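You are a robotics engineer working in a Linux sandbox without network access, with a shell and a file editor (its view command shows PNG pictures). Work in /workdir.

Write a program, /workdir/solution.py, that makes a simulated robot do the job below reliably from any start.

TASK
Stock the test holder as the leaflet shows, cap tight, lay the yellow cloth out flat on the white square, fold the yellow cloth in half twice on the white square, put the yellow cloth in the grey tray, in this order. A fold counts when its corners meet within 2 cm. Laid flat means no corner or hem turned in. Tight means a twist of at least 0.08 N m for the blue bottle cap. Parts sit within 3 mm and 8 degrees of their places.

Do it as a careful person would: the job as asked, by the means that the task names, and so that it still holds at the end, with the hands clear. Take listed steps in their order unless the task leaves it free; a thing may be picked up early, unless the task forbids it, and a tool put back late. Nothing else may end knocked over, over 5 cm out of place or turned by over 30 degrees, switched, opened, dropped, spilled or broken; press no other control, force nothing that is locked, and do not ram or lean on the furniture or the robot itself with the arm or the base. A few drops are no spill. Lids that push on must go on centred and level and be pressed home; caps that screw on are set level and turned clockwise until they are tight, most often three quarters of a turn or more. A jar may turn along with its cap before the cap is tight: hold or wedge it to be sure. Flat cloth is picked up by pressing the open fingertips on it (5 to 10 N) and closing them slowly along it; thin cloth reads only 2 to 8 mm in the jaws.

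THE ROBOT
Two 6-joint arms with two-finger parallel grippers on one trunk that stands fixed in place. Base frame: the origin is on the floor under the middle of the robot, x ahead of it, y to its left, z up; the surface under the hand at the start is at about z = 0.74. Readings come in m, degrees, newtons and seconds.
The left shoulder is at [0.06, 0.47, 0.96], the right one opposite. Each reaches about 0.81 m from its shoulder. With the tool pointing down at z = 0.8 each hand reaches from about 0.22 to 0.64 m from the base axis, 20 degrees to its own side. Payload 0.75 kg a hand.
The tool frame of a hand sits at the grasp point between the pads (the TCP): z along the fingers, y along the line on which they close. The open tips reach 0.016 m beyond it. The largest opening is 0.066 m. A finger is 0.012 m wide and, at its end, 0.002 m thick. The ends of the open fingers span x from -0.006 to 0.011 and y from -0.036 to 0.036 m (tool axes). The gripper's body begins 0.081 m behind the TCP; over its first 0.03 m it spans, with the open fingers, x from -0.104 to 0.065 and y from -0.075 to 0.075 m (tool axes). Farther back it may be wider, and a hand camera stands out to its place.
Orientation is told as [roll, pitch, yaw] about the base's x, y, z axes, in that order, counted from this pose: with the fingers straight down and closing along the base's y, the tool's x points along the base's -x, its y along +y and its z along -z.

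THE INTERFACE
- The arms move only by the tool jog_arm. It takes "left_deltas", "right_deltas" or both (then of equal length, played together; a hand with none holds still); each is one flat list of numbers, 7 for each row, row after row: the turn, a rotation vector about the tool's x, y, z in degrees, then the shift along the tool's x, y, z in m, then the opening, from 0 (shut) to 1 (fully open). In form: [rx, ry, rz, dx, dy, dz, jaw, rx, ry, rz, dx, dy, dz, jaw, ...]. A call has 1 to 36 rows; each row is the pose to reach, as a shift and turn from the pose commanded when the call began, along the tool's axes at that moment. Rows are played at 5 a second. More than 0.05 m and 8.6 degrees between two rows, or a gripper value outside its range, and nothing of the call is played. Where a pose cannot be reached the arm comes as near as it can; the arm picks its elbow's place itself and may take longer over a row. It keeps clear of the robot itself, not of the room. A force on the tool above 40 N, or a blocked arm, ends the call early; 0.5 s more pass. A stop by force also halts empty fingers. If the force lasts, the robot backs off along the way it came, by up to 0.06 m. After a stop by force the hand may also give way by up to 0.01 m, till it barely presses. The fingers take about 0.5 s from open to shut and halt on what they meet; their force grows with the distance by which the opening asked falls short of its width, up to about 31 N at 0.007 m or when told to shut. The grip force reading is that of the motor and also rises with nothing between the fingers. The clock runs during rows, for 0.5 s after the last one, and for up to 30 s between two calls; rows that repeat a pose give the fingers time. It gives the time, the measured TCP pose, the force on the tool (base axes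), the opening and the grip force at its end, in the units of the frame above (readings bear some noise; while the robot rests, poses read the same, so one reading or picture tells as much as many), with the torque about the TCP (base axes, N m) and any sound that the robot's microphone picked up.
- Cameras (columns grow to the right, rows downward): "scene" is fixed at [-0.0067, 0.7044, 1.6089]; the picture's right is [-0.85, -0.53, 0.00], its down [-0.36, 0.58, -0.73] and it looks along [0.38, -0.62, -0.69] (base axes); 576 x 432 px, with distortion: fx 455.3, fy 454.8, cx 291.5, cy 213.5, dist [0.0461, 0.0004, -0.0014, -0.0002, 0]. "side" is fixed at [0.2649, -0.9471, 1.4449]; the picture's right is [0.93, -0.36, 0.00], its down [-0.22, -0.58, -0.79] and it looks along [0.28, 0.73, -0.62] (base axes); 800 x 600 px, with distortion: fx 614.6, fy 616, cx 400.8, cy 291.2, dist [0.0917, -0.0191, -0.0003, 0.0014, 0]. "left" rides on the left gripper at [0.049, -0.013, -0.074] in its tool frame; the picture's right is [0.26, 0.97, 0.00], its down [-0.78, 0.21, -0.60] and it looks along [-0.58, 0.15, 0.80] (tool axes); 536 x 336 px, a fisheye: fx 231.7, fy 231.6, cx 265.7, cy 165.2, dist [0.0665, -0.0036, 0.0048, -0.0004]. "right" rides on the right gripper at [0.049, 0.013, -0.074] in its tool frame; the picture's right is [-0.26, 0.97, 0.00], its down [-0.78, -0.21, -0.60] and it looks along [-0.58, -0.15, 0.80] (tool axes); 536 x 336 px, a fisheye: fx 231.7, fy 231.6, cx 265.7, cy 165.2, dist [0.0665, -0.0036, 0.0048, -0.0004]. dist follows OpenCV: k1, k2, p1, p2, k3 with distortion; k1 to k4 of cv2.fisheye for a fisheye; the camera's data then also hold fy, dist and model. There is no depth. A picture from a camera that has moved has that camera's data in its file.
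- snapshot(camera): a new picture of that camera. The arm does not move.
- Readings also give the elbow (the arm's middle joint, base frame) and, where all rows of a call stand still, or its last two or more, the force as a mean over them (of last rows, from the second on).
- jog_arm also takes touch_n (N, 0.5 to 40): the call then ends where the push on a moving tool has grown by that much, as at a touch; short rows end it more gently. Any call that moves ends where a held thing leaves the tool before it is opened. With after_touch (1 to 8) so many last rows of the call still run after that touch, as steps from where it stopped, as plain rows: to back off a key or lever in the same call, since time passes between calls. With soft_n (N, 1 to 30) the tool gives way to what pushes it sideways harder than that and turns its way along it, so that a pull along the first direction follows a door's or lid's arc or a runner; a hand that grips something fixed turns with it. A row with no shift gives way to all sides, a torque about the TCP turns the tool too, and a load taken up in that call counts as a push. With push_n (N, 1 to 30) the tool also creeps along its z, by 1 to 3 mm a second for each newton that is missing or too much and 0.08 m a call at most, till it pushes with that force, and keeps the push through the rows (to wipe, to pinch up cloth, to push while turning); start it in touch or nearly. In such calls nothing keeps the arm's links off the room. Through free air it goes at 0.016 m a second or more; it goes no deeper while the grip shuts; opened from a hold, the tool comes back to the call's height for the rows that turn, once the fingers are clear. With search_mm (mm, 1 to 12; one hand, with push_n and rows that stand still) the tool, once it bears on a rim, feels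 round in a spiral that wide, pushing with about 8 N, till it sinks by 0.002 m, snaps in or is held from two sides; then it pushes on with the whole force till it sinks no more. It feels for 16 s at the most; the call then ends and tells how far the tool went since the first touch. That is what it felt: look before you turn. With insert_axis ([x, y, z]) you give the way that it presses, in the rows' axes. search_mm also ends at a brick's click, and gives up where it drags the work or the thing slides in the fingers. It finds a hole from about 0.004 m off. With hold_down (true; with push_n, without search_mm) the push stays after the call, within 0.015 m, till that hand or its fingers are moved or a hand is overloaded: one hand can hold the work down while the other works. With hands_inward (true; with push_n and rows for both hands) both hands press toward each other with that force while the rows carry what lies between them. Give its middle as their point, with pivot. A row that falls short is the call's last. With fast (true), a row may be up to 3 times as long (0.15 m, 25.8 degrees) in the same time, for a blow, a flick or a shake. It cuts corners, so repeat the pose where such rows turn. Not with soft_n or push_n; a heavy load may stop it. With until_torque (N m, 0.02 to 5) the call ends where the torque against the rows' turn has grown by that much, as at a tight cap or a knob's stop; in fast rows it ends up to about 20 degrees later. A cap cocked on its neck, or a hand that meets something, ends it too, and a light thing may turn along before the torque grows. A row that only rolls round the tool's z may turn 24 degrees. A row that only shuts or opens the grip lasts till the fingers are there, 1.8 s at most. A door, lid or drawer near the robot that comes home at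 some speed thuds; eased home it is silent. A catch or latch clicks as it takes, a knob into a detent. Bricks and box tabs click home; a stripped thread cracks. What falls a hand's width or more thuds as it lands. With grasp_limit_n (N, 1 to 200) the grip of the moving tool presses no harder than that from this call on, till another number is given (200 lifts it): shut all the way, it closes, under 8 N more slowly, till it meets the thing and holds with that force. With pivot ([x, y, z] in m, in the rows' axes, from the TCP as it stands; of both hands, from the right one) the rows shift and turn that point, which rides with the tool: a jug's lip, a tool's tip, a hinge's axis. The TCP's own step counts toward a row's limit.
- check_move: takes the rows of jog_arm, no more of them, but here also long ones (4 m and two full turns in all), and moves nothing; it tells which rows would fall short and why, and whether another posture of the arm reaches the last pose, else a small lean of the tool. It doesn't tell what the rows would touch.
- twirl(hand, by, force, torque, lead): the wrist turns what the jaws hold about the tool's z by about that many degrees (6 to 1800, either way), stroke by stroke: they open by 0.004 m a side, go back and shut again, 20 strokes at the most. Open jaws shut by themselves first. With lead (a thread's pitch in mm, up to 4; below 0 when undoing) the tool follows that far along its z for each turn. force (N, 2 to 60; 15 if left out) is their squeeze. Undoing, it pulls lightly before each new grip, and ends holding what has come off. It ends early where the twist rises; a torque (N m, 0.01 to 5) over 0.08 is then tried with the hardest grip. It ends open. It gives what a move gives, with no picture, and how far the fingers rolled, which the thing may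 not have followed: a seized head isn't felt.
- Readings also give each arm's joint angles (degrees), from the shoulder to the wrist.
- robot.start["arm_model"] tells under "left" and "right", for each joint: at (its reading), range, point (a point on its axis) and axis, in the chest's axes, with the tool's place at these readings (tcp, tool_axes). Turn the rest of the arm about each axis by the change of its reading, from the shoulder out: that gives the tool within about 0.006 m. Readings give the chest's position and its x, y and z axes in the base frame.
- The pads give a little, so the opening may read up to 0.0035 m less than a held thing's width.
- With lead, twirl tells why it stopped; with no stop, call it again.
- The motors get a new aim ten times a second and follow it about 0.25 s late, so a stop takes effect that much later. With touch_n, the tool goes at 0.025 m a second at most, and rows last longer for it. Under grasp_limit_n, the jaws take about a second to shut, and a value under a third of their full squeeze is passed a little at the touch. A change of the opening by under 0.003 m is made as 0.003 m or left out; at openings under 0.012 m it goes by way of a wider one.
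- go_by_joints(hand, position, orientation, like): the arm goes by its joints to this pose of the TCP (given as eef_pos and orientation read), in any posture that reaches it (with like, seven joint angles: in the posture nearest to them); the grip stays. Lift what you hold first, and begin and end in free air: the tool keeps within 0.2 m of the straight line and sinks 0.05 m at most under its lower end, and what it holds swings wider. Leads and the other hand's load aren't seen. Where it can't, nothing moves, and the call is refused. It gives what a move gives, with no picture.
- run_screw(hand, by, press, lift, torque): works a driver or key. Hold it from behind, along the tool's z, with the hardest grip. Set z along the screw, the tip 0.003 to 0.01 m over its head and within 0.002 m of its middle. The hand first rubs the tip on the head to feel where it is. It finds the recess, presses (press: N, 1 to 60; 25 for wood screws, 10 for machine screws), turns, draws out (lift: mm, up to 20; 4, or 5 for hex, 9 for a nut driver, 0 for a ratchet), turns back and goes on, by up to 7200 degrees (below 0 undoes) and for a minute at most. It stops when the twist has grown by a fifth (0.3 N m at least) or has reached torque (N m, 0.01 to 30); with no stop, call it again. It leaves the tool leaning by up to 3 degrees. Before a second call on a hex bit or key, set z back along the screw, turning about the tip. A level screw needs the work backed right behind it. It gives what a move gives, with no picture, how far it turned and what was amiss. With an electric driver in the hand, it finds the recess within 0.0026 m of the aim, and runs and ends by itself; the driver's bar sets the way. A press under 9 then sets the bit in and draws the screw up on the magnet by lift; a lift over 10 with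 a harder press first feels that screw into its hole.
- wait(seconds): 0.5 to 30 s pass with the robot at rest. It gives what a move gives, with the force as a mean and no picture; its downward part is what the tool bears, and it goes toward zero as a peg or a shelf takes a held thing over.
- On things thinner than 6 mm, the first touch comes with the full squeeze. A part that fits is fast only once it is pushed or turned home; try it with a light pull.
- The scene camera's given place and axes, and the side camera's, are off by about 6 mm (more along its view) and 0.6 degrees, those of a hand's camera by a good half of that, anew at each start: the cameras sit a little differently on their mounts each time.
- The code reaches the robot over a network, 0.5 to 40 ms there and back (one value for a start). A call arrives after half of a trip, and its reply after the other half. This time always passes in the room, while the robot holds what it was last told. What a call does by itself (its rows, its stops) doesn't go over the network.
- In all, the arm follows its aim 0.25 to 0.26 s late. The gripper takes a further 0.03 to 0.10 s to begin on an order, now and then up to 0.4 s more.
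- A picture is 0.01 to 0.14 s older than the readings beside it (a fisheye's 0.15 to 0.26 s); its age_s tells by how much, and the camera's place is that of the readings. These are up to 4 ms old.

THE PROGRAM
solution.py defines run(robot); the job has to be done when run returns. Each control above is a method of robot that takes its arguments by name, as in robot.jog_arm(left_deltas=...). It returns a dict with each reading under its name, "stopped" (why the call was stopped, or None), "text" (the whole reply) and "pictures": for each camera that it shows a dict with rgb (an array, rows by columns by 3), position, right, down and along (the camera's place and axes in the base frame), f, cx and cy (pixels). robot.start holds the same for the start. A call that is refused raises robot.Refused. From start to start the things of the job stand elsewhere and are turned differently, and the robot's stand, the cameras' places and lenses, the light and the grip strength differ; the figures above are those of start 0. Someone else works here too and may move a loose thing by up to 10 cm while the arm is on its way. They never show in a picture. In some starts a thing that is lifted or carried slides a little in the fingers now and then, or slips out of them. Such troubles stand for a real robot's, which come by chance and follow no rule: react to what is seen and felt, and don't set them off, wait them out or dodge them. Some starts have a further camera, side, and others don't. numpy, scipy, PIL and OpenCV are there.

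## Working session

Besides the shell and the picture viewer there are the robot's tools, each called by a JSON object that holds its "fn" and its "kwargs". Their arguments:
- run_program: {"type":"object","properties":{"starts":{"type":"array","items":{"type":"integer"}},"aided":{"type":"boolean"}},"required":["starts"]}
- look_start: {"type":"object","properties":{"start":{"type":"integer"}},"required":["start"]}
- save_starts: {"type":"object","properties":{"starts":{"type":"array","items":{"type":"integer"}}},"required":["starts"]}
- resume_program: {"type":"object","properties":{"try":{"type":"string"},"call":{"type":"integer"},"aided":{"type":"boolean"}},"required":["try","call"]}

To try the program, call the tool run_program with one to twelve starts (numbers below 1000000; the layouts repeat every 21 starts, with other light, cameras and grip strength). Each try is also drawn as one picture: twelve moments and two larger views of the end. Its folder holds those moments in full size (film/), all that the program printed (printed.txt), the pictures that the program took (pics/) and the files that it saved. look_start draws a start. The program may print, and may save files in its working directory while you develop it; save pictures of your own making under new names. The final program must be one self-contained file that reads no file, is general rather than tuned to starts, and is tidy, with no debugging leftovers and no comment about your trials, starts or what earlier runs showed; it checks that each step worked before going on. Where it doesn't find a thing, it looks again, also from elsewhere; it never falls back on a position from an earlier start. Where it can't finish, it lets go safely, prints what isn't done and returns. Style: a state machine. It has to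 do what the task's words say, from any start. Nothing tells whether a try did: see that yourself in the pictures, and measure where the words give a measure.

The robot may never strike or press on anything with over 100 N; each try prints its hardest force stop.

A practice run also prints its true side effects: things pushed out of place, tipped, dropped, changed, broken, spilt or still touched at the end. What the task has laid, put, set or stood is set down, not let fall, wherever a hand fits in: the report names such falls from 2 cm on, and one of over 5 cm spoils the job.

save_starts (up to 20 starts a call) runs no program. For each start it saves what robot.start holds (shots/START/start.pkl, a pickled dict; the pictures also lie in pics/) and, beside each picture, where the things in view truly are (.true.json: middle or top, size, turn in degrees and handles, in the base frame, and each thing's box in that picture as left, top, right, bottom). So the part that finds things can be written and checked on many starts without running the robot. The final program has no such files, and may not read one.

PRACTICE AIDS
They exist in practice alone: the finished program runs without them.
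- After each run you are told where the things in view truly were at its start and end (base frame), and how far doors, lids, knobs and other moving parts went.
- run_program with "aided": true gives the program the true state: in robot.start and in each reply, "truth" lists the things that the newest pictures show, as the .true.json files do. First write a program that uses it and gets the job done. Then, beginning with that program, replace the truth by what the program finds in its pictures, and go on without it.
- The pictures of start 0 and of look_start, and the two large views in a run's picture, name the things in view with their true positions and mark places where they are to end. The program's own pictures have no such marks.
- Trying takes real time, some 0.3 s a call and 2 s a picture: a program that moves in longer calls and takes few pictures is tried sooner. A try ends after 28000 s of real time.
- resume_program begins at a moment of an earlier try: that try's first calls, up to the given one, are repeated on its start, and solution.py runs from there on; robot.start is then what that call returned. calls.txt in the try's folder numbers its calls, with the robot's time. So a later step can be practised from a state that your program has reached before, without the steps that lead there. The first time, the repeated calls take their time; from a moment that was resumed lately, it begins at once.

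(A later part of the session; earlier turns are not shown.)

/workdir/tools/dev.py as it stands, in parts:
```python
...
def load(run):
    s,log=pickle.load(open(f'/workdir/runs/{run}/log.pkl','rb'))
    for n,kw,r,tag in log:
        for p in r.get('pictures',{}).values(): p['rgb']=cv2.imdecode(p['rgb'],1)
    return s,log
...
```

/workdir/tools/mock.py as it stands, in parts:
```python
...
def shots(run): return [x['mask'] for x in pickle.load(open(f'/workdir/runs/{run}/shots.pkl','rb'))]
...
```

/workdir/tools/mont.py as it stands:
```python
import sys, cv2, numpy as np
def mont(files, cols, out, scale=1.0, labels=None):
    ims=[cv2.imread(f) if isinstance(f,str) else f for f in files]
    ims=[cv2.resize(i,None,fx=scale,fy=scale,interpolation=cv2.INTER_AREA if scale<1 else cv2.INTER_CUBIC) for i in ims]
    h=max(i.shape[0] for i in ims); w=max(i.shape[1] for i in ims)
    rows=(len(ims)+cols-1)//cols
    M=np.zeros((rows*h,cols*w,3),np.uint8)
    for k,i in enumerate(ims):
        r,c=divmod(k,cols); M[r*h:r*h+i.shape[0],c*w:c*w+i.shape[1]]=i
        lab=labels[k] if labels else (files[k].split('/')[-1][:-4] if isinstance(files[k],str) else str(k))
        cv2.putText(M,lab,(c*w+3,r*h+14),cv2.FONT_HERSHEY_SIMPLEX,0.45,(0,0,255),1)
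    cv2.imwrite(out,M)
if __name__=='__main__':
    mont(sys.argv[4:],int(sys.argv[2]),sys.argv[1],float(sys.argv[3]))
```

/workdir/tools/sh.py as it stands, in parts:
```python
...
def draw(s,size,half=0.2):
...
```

```bash
cd /workdir && cat src/a_geometry.py src/b_arm.py
```

```text
import functools
import itertools

import cv2
import numpy as np
from scipy import ndimage, optimize, sparse

cv2.setNumThreads(1)

HANDS = ("left", "right")
UP = np.array([0.0, 0.0, 1.0])
TOOL_DOWN = np.diag([-1.0, 1.0, -1.0])


class Failed(Exception):
    """A step that did not work out."""


class Moved(Failed):
    """Something is not where it was last seen."""


class Blocked(Failed):
    """One arm is in the way of the other."""


# ---------------------------------------------------------------- geometry

def norm(v):
    return np.linalg.norm(v, axis=-1)


def unit(v):
    v = np.asarray(v, float)
    return v / (norm(v)[..., None] + 1e-12)


def skew(v):
    x, y, z = np.moveaxis(np.asarray(v, float), -1, 0)
    o = np.zeros_like(x)
    return np.stack([np.stack([o, -z, y], -1), np.stack([z, o, -x], -1), np.stack([-y, x, o], -1)], -2)


def rotation(vector):
    return cv2.Rodrigues(np.asarray(vector, float).reshape(3, 1))[0]


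def turn_of(R):
    """The rotation vector of a rotation matrix."""
    v = np.array([R[2, 1] - R[1, 2], R[0, 2] - R[2, 0], R[1, 0] - R[0, 1]]) / 2
    s, c = norm(v), (np.trace(R) - 1) / 2
    if c < -0.99:
        return cv2.Rodrigues(R)[0].ravel()
    return v * (np.arctan2(s, c) / s if s > 1e-12 else 1.0)


def about(axis, degrees):
    return rotation(np.eye(3)["xyz".index(axis)] * np.radians(degrees))


def nearest_rotation(M):
    u, _, vt = np.linalg.svd(M)
    return u @ vt


def tool_axes(heading, lean=0.0, roll=0.0):
    """Fingers down, leaning out by `lean` toward `heading`, rolled about themselves (degrees)."""
    return about("z", heading) @ about("y", -lean) @ about("z", roll) @ TOOL_DOWN


def from_angles(angles):
    return about("z", angles[2]) @ about("y", angles[1]) @ about("x", angles[0]) @ TOOL_DOWN


def to_angles(R):
    M = R @ TOOL_DOWN
    return np.degrees([np.arctan2(M[2, 1], M[2, 2]), -np.arcsin(np.clip(M[2, 0], -1, 1)), np.arctan2(M[1, 0], M[0, 0])])


def heading_of(v):
    return float(np.degrees(np.arctan2(v[1], v[0])))


def toward(heading):
    return np.array([np.cos(np.radians(heading)), np.sin(np.radians(heading)), 0.0])


def wrap(degrees):
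    return (degrees + 180) % 360 - 180


def angle_between(a, b):
    return float(np.degrees(np.arccos(np.clip(unit(a) @ unit(b), -1, 1))))


def at_height(xy, z):
    xy = np.asarray(xy, float)[..., :2]
    return np.concatenate([xy, np.broadcast_to(z, xy.shape[:-1])[..., None]], -1)


def ramp(value, low, high):
    """0 at `low`, 1 at `high`, straight in between."""
    return np.clip((value - low) / (high - low), 0, 1)


def frame_around(axis):
    """Three axes, as columns, of which the third is the given one."""
    side = unit(np.cross(UP, axis)) if abs(axis[2]) < 0.9 else unit(np.cross(axis, [1.0, 0.0, 0.0]))
    return np.stack([side, np.cross(axis, side), axis], 1)


def circle(count):
    angles = np.arange(count) * 2 * np.pi / count
    return np.stack([np.cos(angles), np.sin(angles), 0 * angles], 1)


def sample(image, uv):
    """Bilinear values of an image at pixel positions of any shape."""
    flat = np.nan_to_num(np.asarray(uv, np.float32).reshape(-1, 2), nan=-9.0)
    count = len(flat)
    grid = np.resize(flat, (count // 1000 + 1, 1000, 2)) if count else np.zeros((1, 1, 2), np.float32)
    values = cv2.remap(image, grid, None, cv2.INTER_LINEAR, borderMode=cv2.BORDER_CONSTANT, borderValue=0)
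    return values.reshape((-1,) + image.shape[2:])[:count].reshape(np.shape(uv)[:-1] + image.shape[2:])


class Lens:
    """Maps between directions in a camera's own axes and its pixels."""

    def __init__(self, picture):
        self.focal = np.array([picture["f"], picture.get("fy", picture["f"])])
        self.centre = np.array([picture["cx"], picture["cy"]])
        self.k = np.r_[picture.get("dist", []), np.zeros(5)][:5]
        self.fisheye = picture.get("model") == "fisheye"

    def distort(self, xy):
        k, (x, y) = self.k, np.moveaxis(xy, -1, 0)
        r2 = np.minimum(x * x + y * y, 2.0)
        s = 1 + r2 * (k[0] + r2 * (k[1] + r2 * k[4]))
        return np.stack([x * s + 2 * k[2] * x * y + k[3] * (r2 + 2 * x * x),
                         y * s + k[2] * (r2 + 2 * y * y) + 2 * k[3] * x * y], -1)

    def spread(self, angle):
        k, a2 = self.k, np.minimum(angle * angle, 2.5)
        return angle * (1 + a2 * (k[0] + a2 * (k[1] + a2 * (k[2] + a2 * k[3]))))

    def pixels(self, X):
        if self.fisheye:
            r = np.hypot(X[..., 0], X[..., 1]) + 1e-12
            xy = X[..., :2] * (self.spread(np.arctan2(r, X[..., 2])) / r)[..., None]
        else:
            xy = self.distort(X[..., :2] / np.maximum(X[..., 2:], 1e-3))
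        return xy * self.focal + self.centre

    def directions(self, uv):
        xy = (np.asarray(uv, float) - self.centre) / self.focal
        if self.fisheye:
            r, angles = norm(xy) + 1e-12, np.linspace(0, 1.6, 800)
            angle = np.interp(r, self.spread(angles), angles)
            return np.concatenate([xy * (np.sin(angle) / r)[..., None], np.cos(angle)[..., None]], -1)
        ideal = xy.copy()
        for _ in range(8):
            ideal += xy - self.distort(ideal)
        return unit(at_height(ideal, 1.0))


# ---------------------------------------------------------------- arms

# A finger at some places along the tool's z: its span in x, and its inner and outer face beyond the opening.
FINGER = 0.001 * np.array([[-80, -24, 24, 7.0, 26.0], [-52, -28, 29, 6.5, 26.0], [-36, -21, 20, 5.0, 23.5],
                           [10, -2.5, 9, 0.5, 4.0], [16, -0.5, 8, 0.0, 2.0]]).T


HAND_BALLS = 0.001 * np.array([[3, 0, 0, 25], [0, 0, -45, 45], [0, -50, -90, 36], [0, 50, -90, 36], [0, 0, -100, 45],
                               [48, 0, -85, 32], [-80, 0, -105, 38], [-80, 0, -135, 38]])


def finger_distance(X, opening):
    """Roughly how far points, in tool axes, lie from the fingers."""
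    x, y, z = X[..., 0], np.abs(X[..., 1]) - opening / 2, X[..., 2]
    low, high, inner, outer = (np.interp(z, FINGER[0], column) for column in FINGER[1:])
    return np.maximum.reduce([low - x, x - high, inner - y, y - outer, z - FINGER[0, -1]])


def hand_points(opening):
    """Points all over a hand, in tool axes, and the room that each should keep."""
    fingers = [[x, side * (y + opening / 2), z] for z in (0.016, 0.01, 0.002, -0.008, -0.02, -0.036, -0.052, -0.07)
               for low, high, *faces in [[np.interp(z, FINGER[0], column) for column in FINGER[1:]]]
               for x in np.linspace(low, high, 4) for y in faces for side in (-1, 1)]
    blocks = [((-25, 25), range(-75, 76, 25), (-78, -103)), ((40, 65), (-25, 0, 25), (-70, -97)),
              ((-108, -85, -60), (-28, 0, 28), (-98, -140)), ((-38, 0, 38), (-38, 0, 38), (-140, -200))]
    body = 0.001 * np.array([point for block in blocks for point in itertools.product(*block)])
    return np.vstack([fingers, body]), np.r_[np.zeros(len(fingers)), np.full(len(body), 0.008)]


class Chain:
    """The kinematics of one arm, as its motors tell them."""

    USED = [0, 1, 3, 4, 5, 6]
    MASSES = np.array([0.79, 0.32, 0.41, 0.12, 0.6])

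    def __init__(self, model, chest, chest_axes):
        self.zero = np.radians(np.array(model["at"])[self.USED])
        self.limits = np.radians(np.array(model["range"])[self.USED])
        self.points = np.array(model["point"])[self.USED] @ chest_axes + chest
        self.axes = unit(np.array(model["axis"])[self.USED] @ chest_axes)
        self.tcp = np.array(model["tcp"]) @ chest_axes + chest
        self.tool = nearest_rotation((np.array(model["tool_axes"]) @ chest_axes).T)
        self.shoulder = self.points[1]

    def frames(self, q):
        R, t, axes, points = np.eye(3), np.zeros(3), np.empty((6, 3)), np.empty((6, 3))
        for j in range(6):
            axes[j], points[j] = R @ self.axes[j], R @ self.points[j] + t
            R = R @ rotation(self.axes[j] * (q[j] - self.zero[j]))
            t = points[j] - R @ self.points[j]
        return R @ self.tcp + t, R @ self.tool, axes, points

    def pose(self, q):
        return self.frames(q)[:2]

    def jacobian(self, q, point=None):
        p, _, axes, points = self.frames(q)
        return np.vstack([np.cross(axes, (p if point is None else point) - points).T, axes.T])

    def posture(self, p, R):
        """Joint angles with the elbow up and the wrist bent down that come near a pose."""
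        wrist = p - R[:, 2] * norm(self.tcp - self.points[4])
        span = wrist - self.shoulder
        upper, fore = self.points[2] - self.shoulder, self.points[4] - self.points[2]
        a, b, c = norm(upper), norm(fore), norm(span)
        if not abs(a - b) + 0.1 < c < a + b - 0.002:
            return None
        out = unit(at_height(upper + fore, 0.0))
        slope = lambda v: np.arctan2(v[2], v @ out)
        upper_slope = np.arcsin(span[2] / c) + np.arccos((a * a + c * c - b * b) / (2 * a * c))
        fore_slope = np.arcsin(span[2] / c) - np.arccos((b * b + c * c - a * a) / (2 * b * c))
        q = self.zero.copy()
        q[0] += np.radians(wrap(heading_of(span) - heading_of(out))) * np.sign(self.axes[0, 2])
        q[1] += slope(upper) - upper_slope
        q[2] += slope(fore) - fore_slope - (slope(upper) - upper_slope)
        q[3:] = 0.0
        _, straight, axes, _ = self.frames(q)
        forward, across = straight[:, 2], axes[4]
        bend = np.cross(forward, R[:, 2])
        q[4] = np.arctan2(norm(bend), forward @ R[:, 2])
        q[3] = np.arctan2(np.cross(across, bend) @ axes[3], across @ bend)
        _, unrolled, axes, _ = self.frames(q)
        q[5] = np.arctan2(np.cross(unrolled[:, 0], R[:, 0]) @ axes[5], unrolled[:, 0] @ R[:, 0])
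        return q

    def weight_torque(self, q):
        _, R, axes, points = self.frames(q)
        middles = np.vstack([(points[1:5] + points[2:6]) / 2, points[5] + R @ [-0.015, 0.0, 0.01]])
        return np.array([axes[j] @ np.cross(middles[j - 1:] - points[j], -9.81 * UP).T @ self.MASSES[j - 1:]
                         for j in (1, 2)])


class Arm:
    """One arm. Poses are true poses: the calibrated joint offsets, sag and friction are allowed for."""

    STEP, STEP_DEGREES = 0.04, 7.5
    MAX_OPENING = 0.066
    GIVE = np.radians([0.55, 0.3, 0.25, 1.2, 1.2, 5.7])

    def __init__(self, robot, hand):
        start = robot.start
        self.robot, self.hand = robot, hand
        self.chain = Chain(start["arm_model"][hand], np.array(start["chest position"]), np.array(start["chest axes"]))
        self.offsets = np.zeros(6)
        self.jaw = 1.0
        self.read(start, astray=True)

    def read(self, reply, astray=False):
        """Take in a reply; `astray` tells that the call has left the commanded pose unknown."""
        self.reply = reply
        self.opening, self.squeeze = reply[self.hand + "_opening"], reply[self.hand + "_gripper_force"]
        self.force = np.array(reply.get(self.hand + "_mean force", reply[self.hand + "_wrist_force"]))
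        q = np.radians(np.array(reply[self.hand + "_joint angles"])[Chain.USED])
        p, R = self.chain.pose(q)
        weights = np.array([1, 1, 1, 0.15, 0.15, 0.15])
        J = self.chain.jacobian(q) * weights[:, None]
        miss = np.r_[reply[self.hand + "_eef_pos"] - p, turn_of(from_angles(reply[self.hand + "_orientation"]) @ R.T)] * weights
        self.q = q + np.linalg.solve(J.T @ J + 0.15 ** 2 * np.eye(6), J.T @ miss)
        if astray or reply.get("stopped"):
            self.command, self.astray = self.q - self.lag(self.q, 0), True

    def check_stop(self):
        """A call may end because something left the fingers; any other stop is a fault."""
        if self.reply["stopped"] and "left the tool" not in self.reply["stopped"]:
            raise Failed(f"an arm was {self.reply['stopped']}")

    @property
    def pose(self):
        return self.chain.pose(self.q + self.offsets)

    def joints_for(self, p, R, margin=3.0):
        """Motor angles for a true pose, or None where it is out of reach."""
        q = self.chain.posture(np.asarray(p, float), R)
        if q is None:
            return None
        q = q - self.offsets
        low, high = np.maximum(self.chain.limits[:, 0], np.radians([-180, -180, 11, -123, 7, -180])), self.chain.limits[:, 1]
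        return q if min((q - low).min(), (high - q).min(), np.radians(123) - q[3]) > np.radians(margin) else None

    def strain(self, q):
        """A cost for postures near the ends of the arm's range."""
        elbow, twist, bend, roll = np.abs(np.degrees(q[2:]))
        return ramp(elbow, 45, 14) + ramp(bend, 30, 10) + 0.4 * ramp(twist, 20, 120) + 0.3 * ramp(roll, 0, 180) ** 2

    def bulk(self, q):
        """Balls that cover the arm from the elbow on: their middles and radii."""
        p, R, _, joints = self.chain.frames(q + self.offsets)
        links = np.vstack([np.linspace(joints[2], joints[4], 9), np.linspace(joints[4], p - R[:, 2] * 0.13, 4)])
        return np.vstack([p + HAND_BALLS[:, :3] @ R.T, links]), np.r_[HAND_BALLS[:, 3], np.full(len(links), 0.05)]

    def gap_to(self, other, q, other_q):
        """The room between two arms at some motor angles."""
        (mine, my_radii), (theirs, their_radii) = self.bulk(q), other.bulk(other_q)
        return (norm(mine[:, None] - theirs) - my_radii[:, None] - their_radii).min()

    def heading_to(self, point):
        return heading_of(np.asarray(point)[:2] - self.chain.shoulder[:2])

    def distance_to(self, point):
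        return norm(np.asarray(point)[..., :2] - self.chain.shoulder[:2])

    def lag(self, q, direction):
        """How far the joints rest from their command after moving in a direction (-1 to 1 for each)."""
        shoulder, elbow = self.chain.weight_torque(q)
        sag = np.array([0.0, 0.171 * shoulder, 0.163 * elbow, 0.0, 0.03, 0.0])
        friction = np.array([0.26, 0.101 * abs(shoulder), 0.40, 0.10, 0.08, 0.32])
        return np.radians(sag - friction * direction)

    def commands_for(self, path):
        """Joint commands that lead along a path of motor angles."""
        commands, before, middle = [], self.q, self.lag(self.q, 0)
        direction = np.clip((self.q - self.command - middle) / (self.lag(self.q, 1) - middle), -1, 1)
        for q in path:
            direction = np.clip(direction + (q - before) / np.radians(0.06), -1, 1)
            commands.append(q - self.lag(q, direction))
            before = q
        return commands

    def command_to_push(self, q, force):
        """The joint command with which the tool, held up at some motor angles, pushes with a force."""
        torque = np.asarray(force) @ self.chain.jacobian(q)[:3]
        return q - self.lag(q, np.clip(torque / 0.3, -1, 1)) + self.GIVE * torque

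    def swing(self, q):
        """Go by the joints, through free air; the commanded pose is known afterwards."""
        command = q - self.lag(q, np.clip((q - self.q) / np.radians(0.06), -1, 1))
        p, R = self.chain.pose(command)
        try:
            reply = self.robot.go_by_joints(hand=self.hand, position=p.tolist(), orientation=to_angles(R).tolist(),
                                            like=np.insert(np.degrees(command), 2, 0.0).tolist())
        except self.robot.Refused as refusal:
            raise Failed(f"the {self.hand} arm finds no way ({refusal})")
        self.command, self.astray = command, False
        self.read(reply)

    def rows_for(self, commands, jaws):
        p0, R0 = self.chain.pose(self.command)
        rows = []
        for command, jaw in zip(commands, jaws):
            p, R = self.chain.pose(command)
            rows += [*np.degrees(turn_of(R0.T @ R)), *(R0.T @ (p - p0)), jaw]
        return [float(v) for v in rows]

    def rows_needed(self, poses, step, start=None):
        """How many rows each straight line through some poses takes."""
        poses = [start or self.pose] + list(poses)
        return [int(np.ceil(max(norm(p1 - p0) / step, np.degrees(norm(turn_of(R1 @ R0.T))) / self.STEP_DEGREES, 1e-6)))
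                for (p0, R0), (p1, R1) in zip(poses, poses[1:])]

    def path_through(self, poses, counts=None, start=None):
        """Motor angles along straight lines through true poses, or None where one is out of reach."""
        path, (p0, R0) = [], start or self.pose
        for (p1, R1), count in zip(poses, self.rows_needed(poses, self.STEP, start) if counts is None else counts):
            turn = turn_of(R1 @ R0.T)
            for s in np.arange(1, count + 1) / count:
                path.append(self.joints_for(p0 + (p1 - p0) * s, rotation(turn * s) @ R0, margin=-2.0))
            p0, R0 = p1, R1
        if any(q is None for q in path) or np.abs(np.diff([path[0]] + path, axis=0)).max() > 0.6:
            return None
        return path

    def move(self, poses, **options):
        return move({self: poses}, **options)

    def shift(self, vector, **options):
        p, R = self.pose
        return self.move([(p + vector, R)], **options)

    def bear(self, q, force):
        """Push with a force on what holds the tool up at some motor angles; without force, come to rest there."""
        return play({self: [self.command_to_push(q, force)]})

    def roll(self, degrees):
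        """Turn the last joint alone, clockwise as seen from the wrist. Gives the twist that it then reads."""
        count = int(np.ceil(abs(degrees) / 20))
        commands = [self.command + np.eye(6)[5] * np.radians(degrees) * (k + 1) / count for k in range(count)]
        reply = self.robot.jog_arm(**{self.hand + "_deltas": self.rows_for(commands, [self.jaw] * count)})
        self.command = commands[-1]
        self.read(reply)
        return -np.array(reply[self.hand + "_torque"]) @ self.pose[1][:, 2]

    def aim(self, own, goal, within=0.0004):
        """Bring a point that rides with the tool over a goal, by the wrist alone, whose joints stick least."""
        for _ in range(3):
            p, R = self.pose
            miss = (goal - p - R @ own)[:2]
            if norm(miss) < within:
                break
            J = self.chain.jacobian(self.q + self.offsets, p + R @ own)[:2, 3:5]
            change = np.zeros(6)
            change[3:5] = np.linalg.solve(J.T @ J + 0.015 ** 2 * np.eye(2), J.T @ miss)
            slack = self.commands_for([self.q + change])[0] - self.command
            play({self: [self.command + np.where(change * slack > change ** 2, slack, change) * (change != 0)]})

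    def grip(self, opening, rows=1, **options):
        """Set the fingers to an opening in metres, evenly over some rows."""
        jaws = np.linspace(self.jaw, np.clip(opening / self.MAX_OPENING, 0, 1), rows + 1)[1:]
        deltas = [v for jaw in jaws for v in [0.0] * 6 + [float(jaw)]]
        self.jaw = float(jaws[-1])
        self.read(self.robot.jog_arm(**{self.hand + "_deltas": deltas}, **options), astray="push_n" in options)

    def press(self, force, rows=3, **options):
        """Creep straight down until the tool pushes with a force."""
        self.grip(self.jaw * self.MAX_OPENING, rows, push_n=force, **options)

    def pause(self, seconds=0.5):
        self.read(self.robot.wait(seconds=seconds))


def play(commands, opening=None, **options):
    """Run joint commands of one arm, or of both side by side; tells whether nothing stopped them."""
    arms = list(commands)
    given = np.array([[arm.command] + list(commands[arm]) for arm in arms]).swapaxes(0, 1)
    rows = []
    for before, after in zip(given, given[1:]):
        count = max(arm.rows_needed([arm.chain.pose(b)], 0.045, arm.chain.pose(a))[0] for arm, a, b in zip(arms, before, after))
        rows += [before + (after - before) * (k + 1) / count for k in range(count)]
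    jaws = [np.linspace(arm.jaw, arm.jaw if opening is None else min(opening / arm.MAX_OPENING, 1), len(rows) + 1)[1:] for arm in arms]
    for k in range(0, len(rows), 36):
        part = np.array(rows[k:k + 36])
        reply = arms[0].robot.jog_arm(**{arm.hand + "_deltas": arm.rows_for(part[:, n], jaws[n][k:k + 36])
                                         for n, arm in enumerate(arms)}, **options)
        for n, arm in enumerate(arms):
            arm.command, arm.jaw = part[-1, n], float(jaws[n][k:k + 36][-1])
            arm.read(reply, astray="push_n" in options)
        if reply["stopped"]:
            return False
    return True


def move(ways, step=Arm.STEP, rest=0, **options):
    """Lead one hand, or both side by side, along straight lines through true poses."""
    counts = np.max([arm.rows_needed(poses, step) for arm, poses in ways.items()], axis=0)
    commands = {}
    for arm, poses in ways.items():
        path = arm.path_through(poses, counts)
        if path is None:
            raise Failed(f"the {arm.hand} hand has no straight way to {np.round(poses[-1][0], 3)}")
        commands[arm] = arm.commands_for(path + path[-1:] * rest)
    return play(commands, **options)
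```

```bash
cd /workdir && cat src/f_room.py exp/rec.py exp/ses.py exp/cl0.py exp/c1.py tools/sh.py tools/calls.py tools/mock.py tools/build.py
```

```text
# ---------------------------------------------------------------- the workplace

class Workplace:
    """What is known of the bench, and the means to look at it and to get about over it."""

    BENCH_GUESS = 0.74
    # Places to look from: x, y, z, heading, lean and roll of the hand.
    SURVEY = {
        "right": [(0.42, -0.50, 1.02, 0, 0, 0), (0.54, -0.44, 0.93, 5, 0, 50), (0.60, -0.42, 0.98, 5, 10, -40),
                  (0.42, -0.30, 0.95, -20, 25, 0), (0.56, -0.26, 0.94, 25, 0, -70), (0.40, -0.33, 0.96, 65, 25, -20),
                  (0.34, -0.22, 1.03, 40, 0, -20), (0.56, -0.18, 1.0, 30, 10, 10), (0.54, -0.10, 0.95, 35, 15, 120),
                  (0.45, -0.02, 0.94, 50, 15, -50)],
        "left": [(0.40, 0.38, 1.03, -15, 0, 0), (0.52, 0.30, 0.94, -20, 0, -60), (0.58, 0.22, 1.0, -25, 10, 30),
                 (0.40, 0.24, 0.95, 10, 25, 0), (0.36, 0.16, 1.03, -45, 0, 20), (0.42, 0.26, 0.95, -75, 25, 20),
                 (0.53, 0.10, 0.96, -35, 15, -120), (0.46, 0.03, 0.94, -48, 15, 45), (0.52, 0.08, 1.0, -40, 15, 0)],
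    }

    def __init__(self, robot):
        self.robot, self.estimate = robot, Estimate()
        self.arms = [Arm(robot, hand) for hand in HANDS]
        self.cameras = {arm: Camera(arm, robot.start["pictures"][arm.hand], self.estimate) for arm in self.arms}
        self.bench, self.calibrated = self.BENCH_GUESS, False
        self.holder = self.tray = self.square = None
        self.loose, self.seated = [], {}
        self.clutter, self.heap = np.zeros((2,) + BENCH_GRID.shape)

    def look(self, arm):
        arm.pause()
        return View(self.cameras[arm], self.robot.snapshot(camera=arm.hand)["pictures"][arm.hand])

    def bodies(self, without=None):
        known = self.loose + list(self.seated.values()) + (self.holder.tubes if self.holder else [])
        return [body for body in known if body is not without]

    def room_at(self, X, without=None, cloth=True):
        """How far points lie from everything but the bench top itself."""
        heights = BENCH_GRID.read(np.maximum(self.clutter, self.heap * cloth), X)
        room = np.where(heights > 0.002, X[..., 2] - self.bench - heights, 0.1)
        low, high = X.reshape(-1, 3).min(0) - 0.08, X.reshape(-1, 3).max(0) + 0.08
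        near = [body for body in self.bodies(without) if np.all((low < body.middle) & (body.middle < high))]
        for thing in near + [fixture for fixture in (self.holder, self.tray) if fixture]:
            room = np.minimum(room, thing.distance(X))
        return room

    def clearance(self, poses, opening, without=None, held=None, cloth=True):
        """The least room that a hand, with what it holds, has in each of some poses."""
        points, margins = hand_points(opening)
        if held:
            skin = held.shape.skin()[0] @ frame_around(held.axis).T + held.foot
            points, margins = np.vstack([points, skin]), np.r_[margins, np.full(len(skin), 0.004)]
        X = points @ np.array([R.T for _, R in poses]) + np.array([p for p, _ in poses])[:, None]
        over_bench = np.where(margins > 0, X[..., 2] - self.bench, 0.1)
        return (np.minimum(self.room_at(X, without, cloth), over_bench) - margins).min(1)

    def travel(self, arm, pose, held=None, opening=None, least_rise=0.0):
        """Take a hand to a pose, going over whatever is in the way."""
        here, goal = arm.pose, arm.joints_for(*pose, margin=0.0)
        if goal is None:
            raise Failed(f"the {arm.hand} hand cannot reach {np.round(pose[0], 3)}")
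        wide = max(arm.opening, opening or 0.0)
        for level in min(here[0][2], pose[0][2]) + np.arange(0.0, 0.3, 0.02):
            up = self.raised(arm, here, max(level - here[0][2], least_rise))
            down = self.raised(arm, pose, level - pose[0][2])[::-1]
            first, last = ([arm.q] + up)[-1], (down + [goal])[0]
            across = [first + (last - first) * s for s in np.linspace(0, 1, 4 + int(np.abs(last - first).max() / 0.08))]
            room = self.clearance([arm.chain.pose(q + arm.offsets) for q in across], wide, held=held)
            ends = np.minimum(np.arange(len(room)), np.arange(len(room))[::-1])
            if np.all(room > np.minimum(0.005 * (1 + ends), 0.02)):
                break
        else:
            raise Failed(f"the {arm.hand} hand finds no clear way")
        other = self.other(arm)
        if min(arm.gap_to(other, q, other.q) for q in up + across + down + [goal]) < 0.008:
            raise Blocked(f"the {other.hand} arm is in the way of the other")
        if arm.astray or not held:
            if up:
                play({arm: arm.commands_for(up)})
            up = []
            if not held and self.swing_is_safe(first, last, arm):
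                if opening is not None and abs(opening - arm.opening) > 0.002:
                    arm.grip(opening)
                arm.swing(last)
                first = last
            elif arm.astray:
                arm.swing(arm.q)
        count = arm.rows_needed([arm.chain.pose(last)], 0.035, arm.chain.pose(first))[0]
        count = max(count, int(np.abs(last - first).max() / 0.13))
        path = up + [first + (last - first) * s for s in np.arange(1, count + 1) / count] + down[1:] + [goal]
        if np.abs(np.array(path) - arm.q).max() > 0.02 or opening is not None and abs(opening - arm.opening) > 0.002:
            if not play({arm: arm.commands_for(path)}, opening):
                raise Failed(f"the {arm.hand} arm was stopped on its way: {arm.reply['stopped']}")

    def swing_is_safe(self, first, last, arm):
        return min(arm.chain.pose(q)[0][2] for q in (first, last)) > self.bench + 0.18

    @staticmethod
    def raised(arm, pose, rise):
        """Motor angles that lift a pose, drawing it in where the reach runs out."""
        path, (p, R) = [], pose
        for _ in range(int(np.ceil(rise / 0.02 - 0.1))):
            p = p + UP * 0.02
            for inward in np.arange(0.0, 0.03, 0.004):
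                q = arm.joints_for(p - toward(arm.heading_to(p)) * inward, R, margin=0.0)
                if q is not None:
                    p = p - toward(arm.heading_to(p)) * inward
                    path.append(q)
                    break
        return path

    def park(self, arm):
        side = np.sign(arm.chain.shoulder[1])
        pose = np.array([0.36, 0.52 * side, self.bench + 0.26]), tool_axes(10 * side)
        if norm(arm.pose[0] - pose[0]) > 0.1:
            self.travel(arm, pose, opening=arm.MAX_OPENING)

    def park_both(self):
        try:
            self.park(self.arms[0])
        except Blocked:
            self.park(self.arms[1])
        for arm in self.arms:
            self.park(arm)

    def other(self, arm):
        return self.arms[1 - self.arms.index(arm)]

    def look_round(self):
        views = []
        for arm in self.arms:
            self.park(self.other(arm))
            for x, y, z, *angles in self.SURVEY[arm.hand]:
                self.travel(arm, (np.array([x, y, z]), tool_axes(*angles)), opening=arm.MAX_OPENING)
                views.append(self.look(arm))
        return views

    def survey(self, views):
        """Calibrate the arms, the first time, and find everything on the bench."""
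        if not self.calibrated:
            agreeing = calibrate(self.estimate, views)
            if np.median(agreeing) < 15:
                raise Failed("the pictures have too little in common to calibrate the arms")
            for arm in self.arms:
                arm.offsets = self.estimate[arm.hand + " joints"]
            for view in views:
                del view.depth
            self.calibrated = True
        grid = BENCH_GRID
        whiteness = grid.vote(views, self.bench + 0.012, "white")[0]
        self.holder = self.holder or Holder.find(views, whiteness, self.bench)
        self.square = self.square or Square.find(views, grid.vote(views, self.bench, "white")[0], self.bench)
        self.tray = Tray.find(views, whiteness, self.bench)
        if not (self.holder and self.square and self.tray):
            raise Failed("the holder, the square or the tray is not to be seen")
        self.bench = (self.holder.origin[2] + self.square.origin[2]) / 2
        heights, floor = skyline(views, self.bench), at_height(grid.xy, self.bench)
        large = ndimage.binary_opening(heights > 0.01, np.ones((15, 15)))
        cloth = ndimage.binary_opening(grid.vote(views, self.bench + 0.01, "yellow")[0] > 0.6, np.ones((5, 5)))
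        in_holder = self.holder.distance(floor) < 0.004
        in_tray = np.abs(self.tray.own(floor)[..., :2]).max(-1) < Tray.HALF + 0.004
        modelled = ndimage.binary_dilation(in_holder | in_tray | cloth, iterations=6)
        large = ndimage.binary_dilation(large & ~modelled, iterations=2)
        self.loose = find_parts(views, self.bench, large | in_holder)
        self.clutter = ndimage.maximum_filter(heights * large * ~modelled, 3)
        self.heap = heights * ndimage.binary_dilation(cloth, iterations=1)
import pickle, traceback
np.set_printoptions(precision=3,suppress=True,linewidth=190)
class Rec:
    """dev only: records all calls"""
    def __init__(s,robot):
        s._r=robot; s.start=robot.start; s.Refused=robot.Refused; s.log=[]; s.tag=''; s.truth=robot.start.get('truth')
    def __getattr__(s,name):
        f=getattr(s._r,name)
        def call(**kw):
            try: r=f(**kw)
            except s.Refused as e:
                s.log.append((name,kw,{'refused':str(e)},s.tag)); raise
            q=dict(r); q['pictures']={c:{k:(cv2.imencode('.png',v)[1] if k=='rgb' else v) for k,v in p.items()} for c,p in r.get('pictures',{}).items()}
            if name!='snapshot' and not q['pictures']: q.pop('truth',None)
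            if r.get('truth'): s.truth=r['truth']
            s.log.append((name,kw,q,s.tag)); return r
        return call
    def save(s): pickle.dump((s.start,s.log),open('log.pkl','wb'))
def run(robot):
    rb=Rec(robot)
    try: main(rb)
    except Exception: traceback.print_exc(file=__import__('sys').stdout)
    finally: rb.save()
import os,re,sys,time
def session(rb):
    """dev: a workplace, surveyed or taken from the cache"""
    sys.stdout=open('out.txt','w',buffering=1)
    st=int(re.search(r'start(\d+)',os.getcwd()).group(1)); f=f'/workdir/cal/w{st}.pkl'
    if os.path.exists(f):
        c=pickle.load(open(f,'rb')); rb.start=c['start']; W=Workplace(rb); W.estimate.x,W.estimate.cov=c['x'],c['cov']; W.calibrated=True
        for a in W.arms: a.offsets=W.estimate[a.hand+' joints']
        W.bench,W.clutter,W.heap=c['bench'],c['clutter'],c['heap']
        W.holder,W.tray,W.square=[k(*v) for k,v in zip((Holder,Tray,Square),c['fix'])]
        W.loose=[Body({s.name:s for s in GRIP_HEIGHT}[n],f_,a_) for n,f_,a_ in c['loose']]
        r=rb.wait(seconds=0.5)
        for a in W.arms: a.read(r,astray=True); a.jaw=float(np.clip(a.opening/0.066,0,1)) if a.squeeze<3 else 0.0
    else:
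        W=Workplace(rb); rb.tag='survey'; W.survey(W.look_round()); rb.tag=''
        s=dict(rb.start)
        pickle.dump(dict(start=s,x=W.estimate.x,cov=W.estimate.cov,bench=W.bench,clutter=W.clutter,heap=W.heap,fix=[(k.origin,k.axes) for k in (W.holder,W.tray,W.square)],loose=[(b.shape.name,b.foot,b.axis) for b in W.loose]),open(f,'wb'))
    print('start',st,'bench',round(W.bench,4),[(b.shape.name,b.middle.round(3).tolist()) for b in W.loose])
    return W
def thing(rb,name):
    r=[t for t in rb.truth or [] if t['name']==name]
    return r[0] if r else None
NAMES={'bottle':'cleaner bottle','loupe':'black loupe','cap':'blue bottle cap','cell':'green test cell','brush':'orange brush'}
def true_of(rb,b):
    r=[t for t in rb.truth or [] if t['name']==NAMES[b.shape.name]]
    if not r: return None
    t=min(r,key=lambda t:norm(t['centre']-b.middle)); return t['centre'],t['tilt'],t['yaw'],t['foot_top_z']
def show(a,label=''):
    r=a.reply; p,R=a.pose
    print('  ',label,'t',r['t'],'p',(p*1e3).round(1),'F',a.force.round(1),'open',a.opening,'gf',a.squeeze,r['stopped'] or '')
def note(*a): print('    ',*a)
def ctruth(rb):
    c=thing(rb,'yellow cloth')
    return (c['lies_open'],c['top_z'],(np.array(c['own_corners'])*1e3).round().astype(int).tolist()) if c else None
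def snap(rb,cam='side'):
    if cam not in rb.start['pictures']: cam='scene'
    rb.snapshot(camera=cam); print('   snap',len(rb.log),ctruth(rb))
def see(rb,H,c):
    rb.tag='cloth'; O=H.look(c)
    if not O.whole: O=H.look(O.centre)
    rb.tag=''
    print(len(rb.log),H.place.arms[0].reply['t'],'area',round(O.share,2),O.whole,O.centre,(O.sides*1e3).round(),(O.gaps*1e3).round(),'\n    true',ctruth(rb))
    g=CLOTH_GRID; tot=np.zeros(g.shape+(3,)); w=np.zeros(g.shape)
    for v in H.views:
        seen,rgb=g.look(v,H.place.bench+.003); k=(0.3/norm(at_height(g.xy[seen],.74)-v.t))**8; tot[seen]+=rgb*k[:,None]; w[seen]+=k
    H.shot=dict(im=np.clip(tot/(w[...,None]+1e-9),0,255).astype(np.uint8),border=O.border,tips=[(t.point,t.oddness) for t in O.tips],centre=O.centre,area=O.share,true=thing(rb,'yellow cloth'),call=len(rb.log),marks=[],mask=O.mask)
    SHOTS.append(H.shot); pickle.dump(SHOTS,open('shots.pkl','wb'))
    return O
SHOTS=[]
def clear_all(W):
    W.loose=[b for b in W.loose if b.middle[1]<-0.17 or b.middle[0]>0.66]; W.heap=W.heap*0
def debug(H): snap(H.place.robot)
def mark(H,*pinches): H.shot['marks']+=[(p.spot,p.heading) for p in pinches]; pickle.dump(SHOTS,open('shots.pkl','wb'))
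def is_flat(O): return O.sides.min()>0.235 and O.sides.max()<0.268 and O.gaps.max()<0.018 and O.share>0.92
def spread_step(rb,H,O,home):
    if norm(O.centre-home)<0.13:
        best=None
        for cost,a,b in O.hems()[:5]:
            if best and cost>best[0]-2: break
            try: L=Lay(H,O,a,b,home)
            except Failed: print('   no lay',round(cost,1),a.point,b.point); continue
            if not best or cost+L.cost*0.5<best[0]: best=cost+L.cost*0.5,L,cost
        if best and best[2]<7:
            L=best[1]; print('   lay',round(best[2],1),round(L.cost,1),[(p.spot,round(p.heading)) for p in L.pinches],'side',L.side,'turn',round(L.turn)); mark(H,*L.pinches); return L.run()
    T=Tow(H,O,home); print('   tow',T.pinch.arm.hand,T.pinch.spot); mark(H,T.pinch); T.run()
def main(rb):
    W=session(rb); H=Hands(W); c=np.mean(BENCH_GRID.xy[W.heap>0.005],0); clear_all(W)
    st=int(re.search(r'start(\d+)',os.getcwd()).group(1)); Lay.MODE=['across','along'][st//21%2]
    O=see(rb,H,c); home=np.array([W.square.origin[0],0.02]); stage=0
    for k in range(8):
        try:
            if stage==0 and not is_flat(O): spread_step(rb,H,O,home); nxt=home
            elif stage==0: nxt=np.array([home[0],W.square.origin[1]]); Slide(H,O,nxt).run(); stage=1
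            else: F=Fold(H,O,height=[0.04,0.08][st%2]); mark(H,F.pinch); F.run(); stage+=1; nxt=O.centre
        except Failed as e: print('FAILED',repr(e)); nxt=O.centre
        O=see(rb,H,nxt)
        if stage==3: break
"""montage of the top views saved by see(): sh.py cols size run..."""
import sys; sys.path.insert(0,'/workdir/tools')
from dev import *
def draw(s,size,half=0.2):
    c=s['centre']; k=size/2/half; g=CLOTH_GRID
    f=lambda X:np.stack([size/2-(np.asarray(X)[...,1]-c[1])*k,size/2-(np.asarray(X)[...,0]-c[0])*k],-1)
    u,v=np.meshgrid(np.arange(size),np.arange(size)); X=np.stack([c[0]-(v-size/2)/k,c[1]-(u-size/2)/k],-1)
    im=np.ascontiguousarray(sample(s['im'],(X-g.low)/g.cell)[...,::-1])
    cv2.polylines(im,[(f(s['border'])*8).astype(np.int32)],True,(0,0,120),1,cv2.LINE_AA,3)
    if s['true']:
        for p,col in zip(s['true']['own_corners'],[(0,0,255),(255,0,0),(255,0,255),(255,255,255)]): dots(im,f(p),col,3)
    for spot,h in s['marks']:
        d=toward(h+90)[:2]*0.015; cv2.line(im,tuple(f(spot+d).astype(int).tolist()),tuple(f(spot-d).astype(int).tolist()),(0,0,0),2)
    return im
if __name__=='__main__':
    cols,size=int(sys.argv[1]),int(sys.argv[2]); ims=[];L=[]
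    for run in sys.argv[3:]:
        run,_,sl=run.partition(':')
        S=pickle.load(open(f'/workdir/runs/{run}/shots.pkl','rb')); S=eval(f'S[{sl or ":"}]')
        for s in S: ims.append(draw(s,size)); L.append(f"{run[9:]} #{s['call']} {s['area']:.2f} {s['true']['lies_open'] if s['true'] else ''}")
        while len(ims)%cols and len(sys.argv)>4: ims.append(np.zeros((size,size,3),np.uint8)); L.append('')
    mont(ims,cols,'/workdir/view/a.png',labels=L)
import sys,pickle,numpy as np
s,log=pickle.load(open(f'/workdir/runs/{sys.argv[1]}/log.pkl','rb'))
for rng in sys.argv[2:]:
  a,b=map(int,rng.split('-'))
  for k in range(a,min(b,len(log))+1):
    n,kw,r,tag=log[k-1]
    if 't' not in r or n=='snapshot': print(k,n,r.get('refused','')); continue
    o=''
    for h in ('left','right'):
        if h+'_deltas' in kw or kw.get('hand')==h:
            d=np.reshape(kw.get(h+'_deltas',[0]*7),(-1,7)); o+=f" |{h[0]} n{len(d)} dz{d[-1,5]*1e3:.0f} j{d[-1,6]*66:.0f} p{(np.array(r[h+'_eef_pos'])*1e3).round().astype(int).tolist()} F{r[h+'_wrist_force']} o{r[h+'_opening']*1e3:.1f} g{r[h+'_gripper_force']:.0f}"
    print(k,n[:3],r['t'],o.replace(', ',','),(r.get('stopped') or '')[8:70])
"""dry run of solution.py on a kinematic mock: mock.py start [shots spec ...]"""
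import sys,os,pickle,copy,types,numpy as np,cv2
sys.path.insert(0,'/workdir'); import lib; from lib import *
class Refused(Exception): pass
class Mock:
    Refused=Refused
    def __init__(s,st,masks):
        c=pickle.load(open(f'/workdir/cal/w{st}.pkl','rb')); s.start=c['start']; s.bench=c['bench']; s.t=0; s.masks=masks; s.k=0; s.shut=False
        s.E=Estimate(); s.A={h:Arm(s,h) for h in HANDS}; s.C={h:Camera(s.A[h],s.start['pictures'][h],s.E) for h in HANDS}; s.E.x=c['x'][:24].copy()
        for h in HANDS: s.A[h].offsets=s.E[h+' joints']
        s.cmd={h:s.A[h].q.copy() for h in HANDS}; s.jaw={h:1.0 for h in HANDS}; s.mingap=1
    def reply(s):
        r=dict(t=round(s.t,1),stopped=None,text='',pictures={})
        for h,a in s.A.items():
            q=s.cmd[h]+a.lag(s.cmd[h],0); p,R=a.chain.pose(q+a.offsets); low=s.bench-(p+R@[0.004,0,0.016])[2]
            if low>0: q=a.joints_for(p+UP*low,R,margin=-20)
            a.q=q; p,R=a.chain.pose(q); r.update({h+'_eef_pos':p,h+'_orientation':to_angles(R),h+'_joint angles':np.insert(np.degrees(q),2,0),h+'_opening':max(s.jaw[h]*.066,.002),h+'_gripper_force':20*(s.jaw[h]==0),h+'_wrist_force':[0,0,0],h+'_torque':[0,0,0]})
        return r
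    def ik(s,h,p,R):
        q=s.A[h].chain.posture(p,R); assert q is not None,('unreachable',h,p); return q
    def jog_arm(s,**kw):
        for h in HANDS:
            if h+'_deltas' in kw:
                d=np.reshape(kw[h+'_deltas'],(-1,7)); assert len(d)<=36; e=np.diff(np.vstack([np.zeros(7),d]),axis=0); assert norm(e[:,3:6]).max()<=0.05,e
                p,R=s.A[h].chain.pose(s.cmd[h]); s.cmd[h]=s.ik(h,p+R@d[-1,3:6],R@rotation(np.radians(d[-1,:3])))
                if s.jaw[h]==0 and d[-1,6]>0: s.shut=True
                s.jaw[h]=d[-1,6]
        s.t+=0.5+0.2*len(d); r=s.reply(); s.mingap=min(s.mingap,Arm.gap_to(*s.A.values(),*[a.q for a in s.A.values()])); return r
    def go_by_joints(s,hand,position,orientation,like): s.cmd[hand]=s.ik(hand,np.array(position),from_angles(orientation)); s.t+=2; return s.reply()
    def wait(s,seconds): s.t+=seconds; return s.reply()
    def snapshot(s,camera):
        r=s.reply()
        if s.shut: s.k=min(s.k+1,len(s.masks)-1); s.shut=False
        if camera in HANDS:
            a,c=s.A[camera],s.C[camera]; p,R=a.chain.pose(a.q); pic=dict(s.start['pictures'][camera]); M=R@c.told[0]
            pic.update(position=p+R@c.told[1],right=M[:,0],down=M[:,1],along=M[:,2]); v=View(c,pic)
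            rays=v.rays(np.stack(np.meshgrid(np.arange(536),np.arange(336)),-1)); X=v.t+rays*((s.bench-v.t[2])/np.minimum(rays[...,2:],-1e-3))
            m=CLOTH_GRID.read(s.masks[s.k],X)[...,None]; pic['rgb']=(m*[200,165,35]+(1-m)*[72,128,92]).astype(np.uint8); r['pictures']={camera:pic}
        return r
def rect(c,w,h,yaw=0):
    o=(at_height(CLOTH_GRID.xy-c,0)@about('z',yaw))[...,:2]; return (np.abs(o)<[w/2,h/2]).all(-1)
def shots(run): return [x['mask'] for x in pickle.load(open(f'/workdir/runs/{run}/shots.pkl','rb'))]
if __name__=='__main__':
    st=int(sys.argv[1]); masks=eval(sys.argv[2]); d=f'/tmp/mock/start{st}'; os.makedirs(d,exist_ok=True); os.chdir(d)
    m=types.ModuleType('sol'); sys.modules['sol']=m; exec(compile(open('/workdir/solution.py').read(),'solution.py','exec'),m.__dict__)
    rb=Mock(st,masks); out=sys.stdout; m.run(rb); sys.stdout=out; print(open('out.txt').read().replace('\n    true None','')); print('min gap',rb.mingap)
import sys,glob
parts=sorted(glob.glob('/workdir/src/[a-y]_*.py'))
txt=''.join(open(p).read() for p in parts)
open('/workdir/lib.py','w').write(txt)
if len(sys.argv)>1:
    txt+='\n'+''.join(open(a).read() for a in sys.argv[1:])
    compile(txt,'solution.py','exec')
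    open('/workdir/solution.py','w').write(txt)
```

```bash
cd /workdir && python3 - <<'E'
import sys; sys.path.insert(0,'tools')
from sh import *
ims=[];L=[]
for run,calls in (('023_start30',(183,294)),('023_start68',(203,)),('022_start5',(95,))):
    for s in pickle.load(open(f'runs/{run}/shots.pkl','rb')):
        if s['call'] in calls: ims.append(draw(s,400)); L.append(f"{run} {s['call']} {s['centre'].round(3)}"); print(run,s['call'],s['centre'],np.round(s['true']['own_corners'],3).tolist())
mont(ims,4,'view/a.png',labels=L)
E
cat tools/dev.py
```

```text
023_start30 183 [0.41 0.03] [[0.342, 0.124, 0.746], [0.307, -0.104, 0.741], [0.544, -0.067, 0.741], [0.49, 0.155, 0.741]]
023_start30 294 [0.41 0.02] [[0.334, 0.124, 0.741], [0.3, -0.109, 0.741], [0.529, -0.089, 0.741], [0.492, 0.162, 0.741]]
023_start68 203 [0.43 0.01] [[0.29, 0.121, 0.746], [0.341, -0.054, 0.741], [0.548, -0.097, 0.741], [0.529, 0.108, 0.749]]
022_start5 95 [0.43 0.03] [[0.335, 0.159, 0.744], [0.315, -0.08, 0.741], [0.557, -0.064, 0.741], [0.492, 0.157, 0.741]]
import sys,pickle,types,re,time; sys.path.insert(0,'/workdir'); sys.path.insert(0,'/workdir/tools')
from lib import *
from mont import mont
np.set_printoptions(precision=2,suppress=True,linewidth=190)
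def base(s):
    rb=types.SimpleNamespace(start=s); A={h:Arm(rb,h) for h in HANDS}; E=Estimate()
    return A,E,{h:Camera(A[h],s['pictures'][h],E) for h in HANDS}
def load(run):
    s,log=pickle.load(open(f'/workdir/runs/{run}/log.pkl','rb'))
    for n,kw,r,tag in log:
        for p in r.get('pictures',{}).values(): p['rgb']=cv2.imdecode(p['rgb'],1)
    return s,log
def views_of(log,A,C):
    V=[]
    for k,(n,kw,r,tag) in enumerate(log):
        if 't' in r:
            for a in A.values(): a.read(r)
        if n=='snapshot' and kw['camera'] in HANDS:
            c=kw['camera']; v=View(C[c],r['pictures'][c]); v.name=c
            v.tag=tag; v.k=k+1; v.truth=r.get('truth'); V.append(v)
    return V
def start_of(run): return int(re.search(r'start(\d+)',run).group(1))
def cal_views(run):
    s,log=load(run); c=pickle.load(open(f'/workdir/cal/{"w" if int(run[:3])>11 else ""}{start_of(run)}.pkl','rb'))
    A,E,C=base(c['start']); E.x,E.cov=c['x'][:24],c['cov'][:24,:24]
    for h in HANDS: A[h].offsets=E[h+' joints']
    return c['start'],A,E,C,views_of(log,A,C)
def crop(v,X,half=0.05,size=300):
    c=v.pixels(X); r=half/norm(np.array(X)-v.t)*v.lens.focal[0]; s=size/2/r
    Mx=np.array([[-s,0,size/2+s*c[0]],[0,-s,size/2+s*c[1]]])
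    return cv2.warpAffine(v.rgb[...,::-1],Mx,(size,size),flags=cv2.INTER_CUBIC),lambda uv:-np.asarray(uv)*s+Mx[:,2]
def dots(im,uv,col=(0,0,255),r=1):
    for u in np.reshape(uv,(-1,2)): cv2.circle(im,(int(u[0]*8),int(u[1]*8)),r*8,col,-1,cv2.LINE_AA,3)
SH={'cleaner bottle':BOTTLE,'black loupe':LOUPE,'blue bottle cap':CAP,'green test cell':CELL,'orange brush':BRUSH}
def true_body(t):
    sh=SH[t['name']]; ax=UP if t['tilt']<45 else toward(t['yaw']+90)
    return Body(sh,np.array(t['centre'])-ax*max(t['size'][2],sh.length)/2,ax)

def workplace(run):
    """a Workplace from the cache, without a robot"""
    st=run if isinstance(run,int) else start_of(run); c=pickle.load(open(f'/workdir/cal/w{st}.pkl','rb'))
    W=Workplace(types.SimpleNamespace(start=c['start'])); W.estimate.x,W.estimate.cov=c['x'],c['cov']; W.calibrated=True
    for a in W.arms: a.offsets=W.estimate[a.hand+' joints']
    W.bench,W.clutter,W.heap=c['bench'],c['clutter'],c['heap']
    W.holder,W.tray,W.square=[k(*v) for k,v in zip((Holder,Tray,Square),c['fix'])]
    W.loose=[Body({s.name:s for s in GRIP_HEIGHT}[n],f_,a_) for n,f_,a_ in c['loose']]
    return W
```

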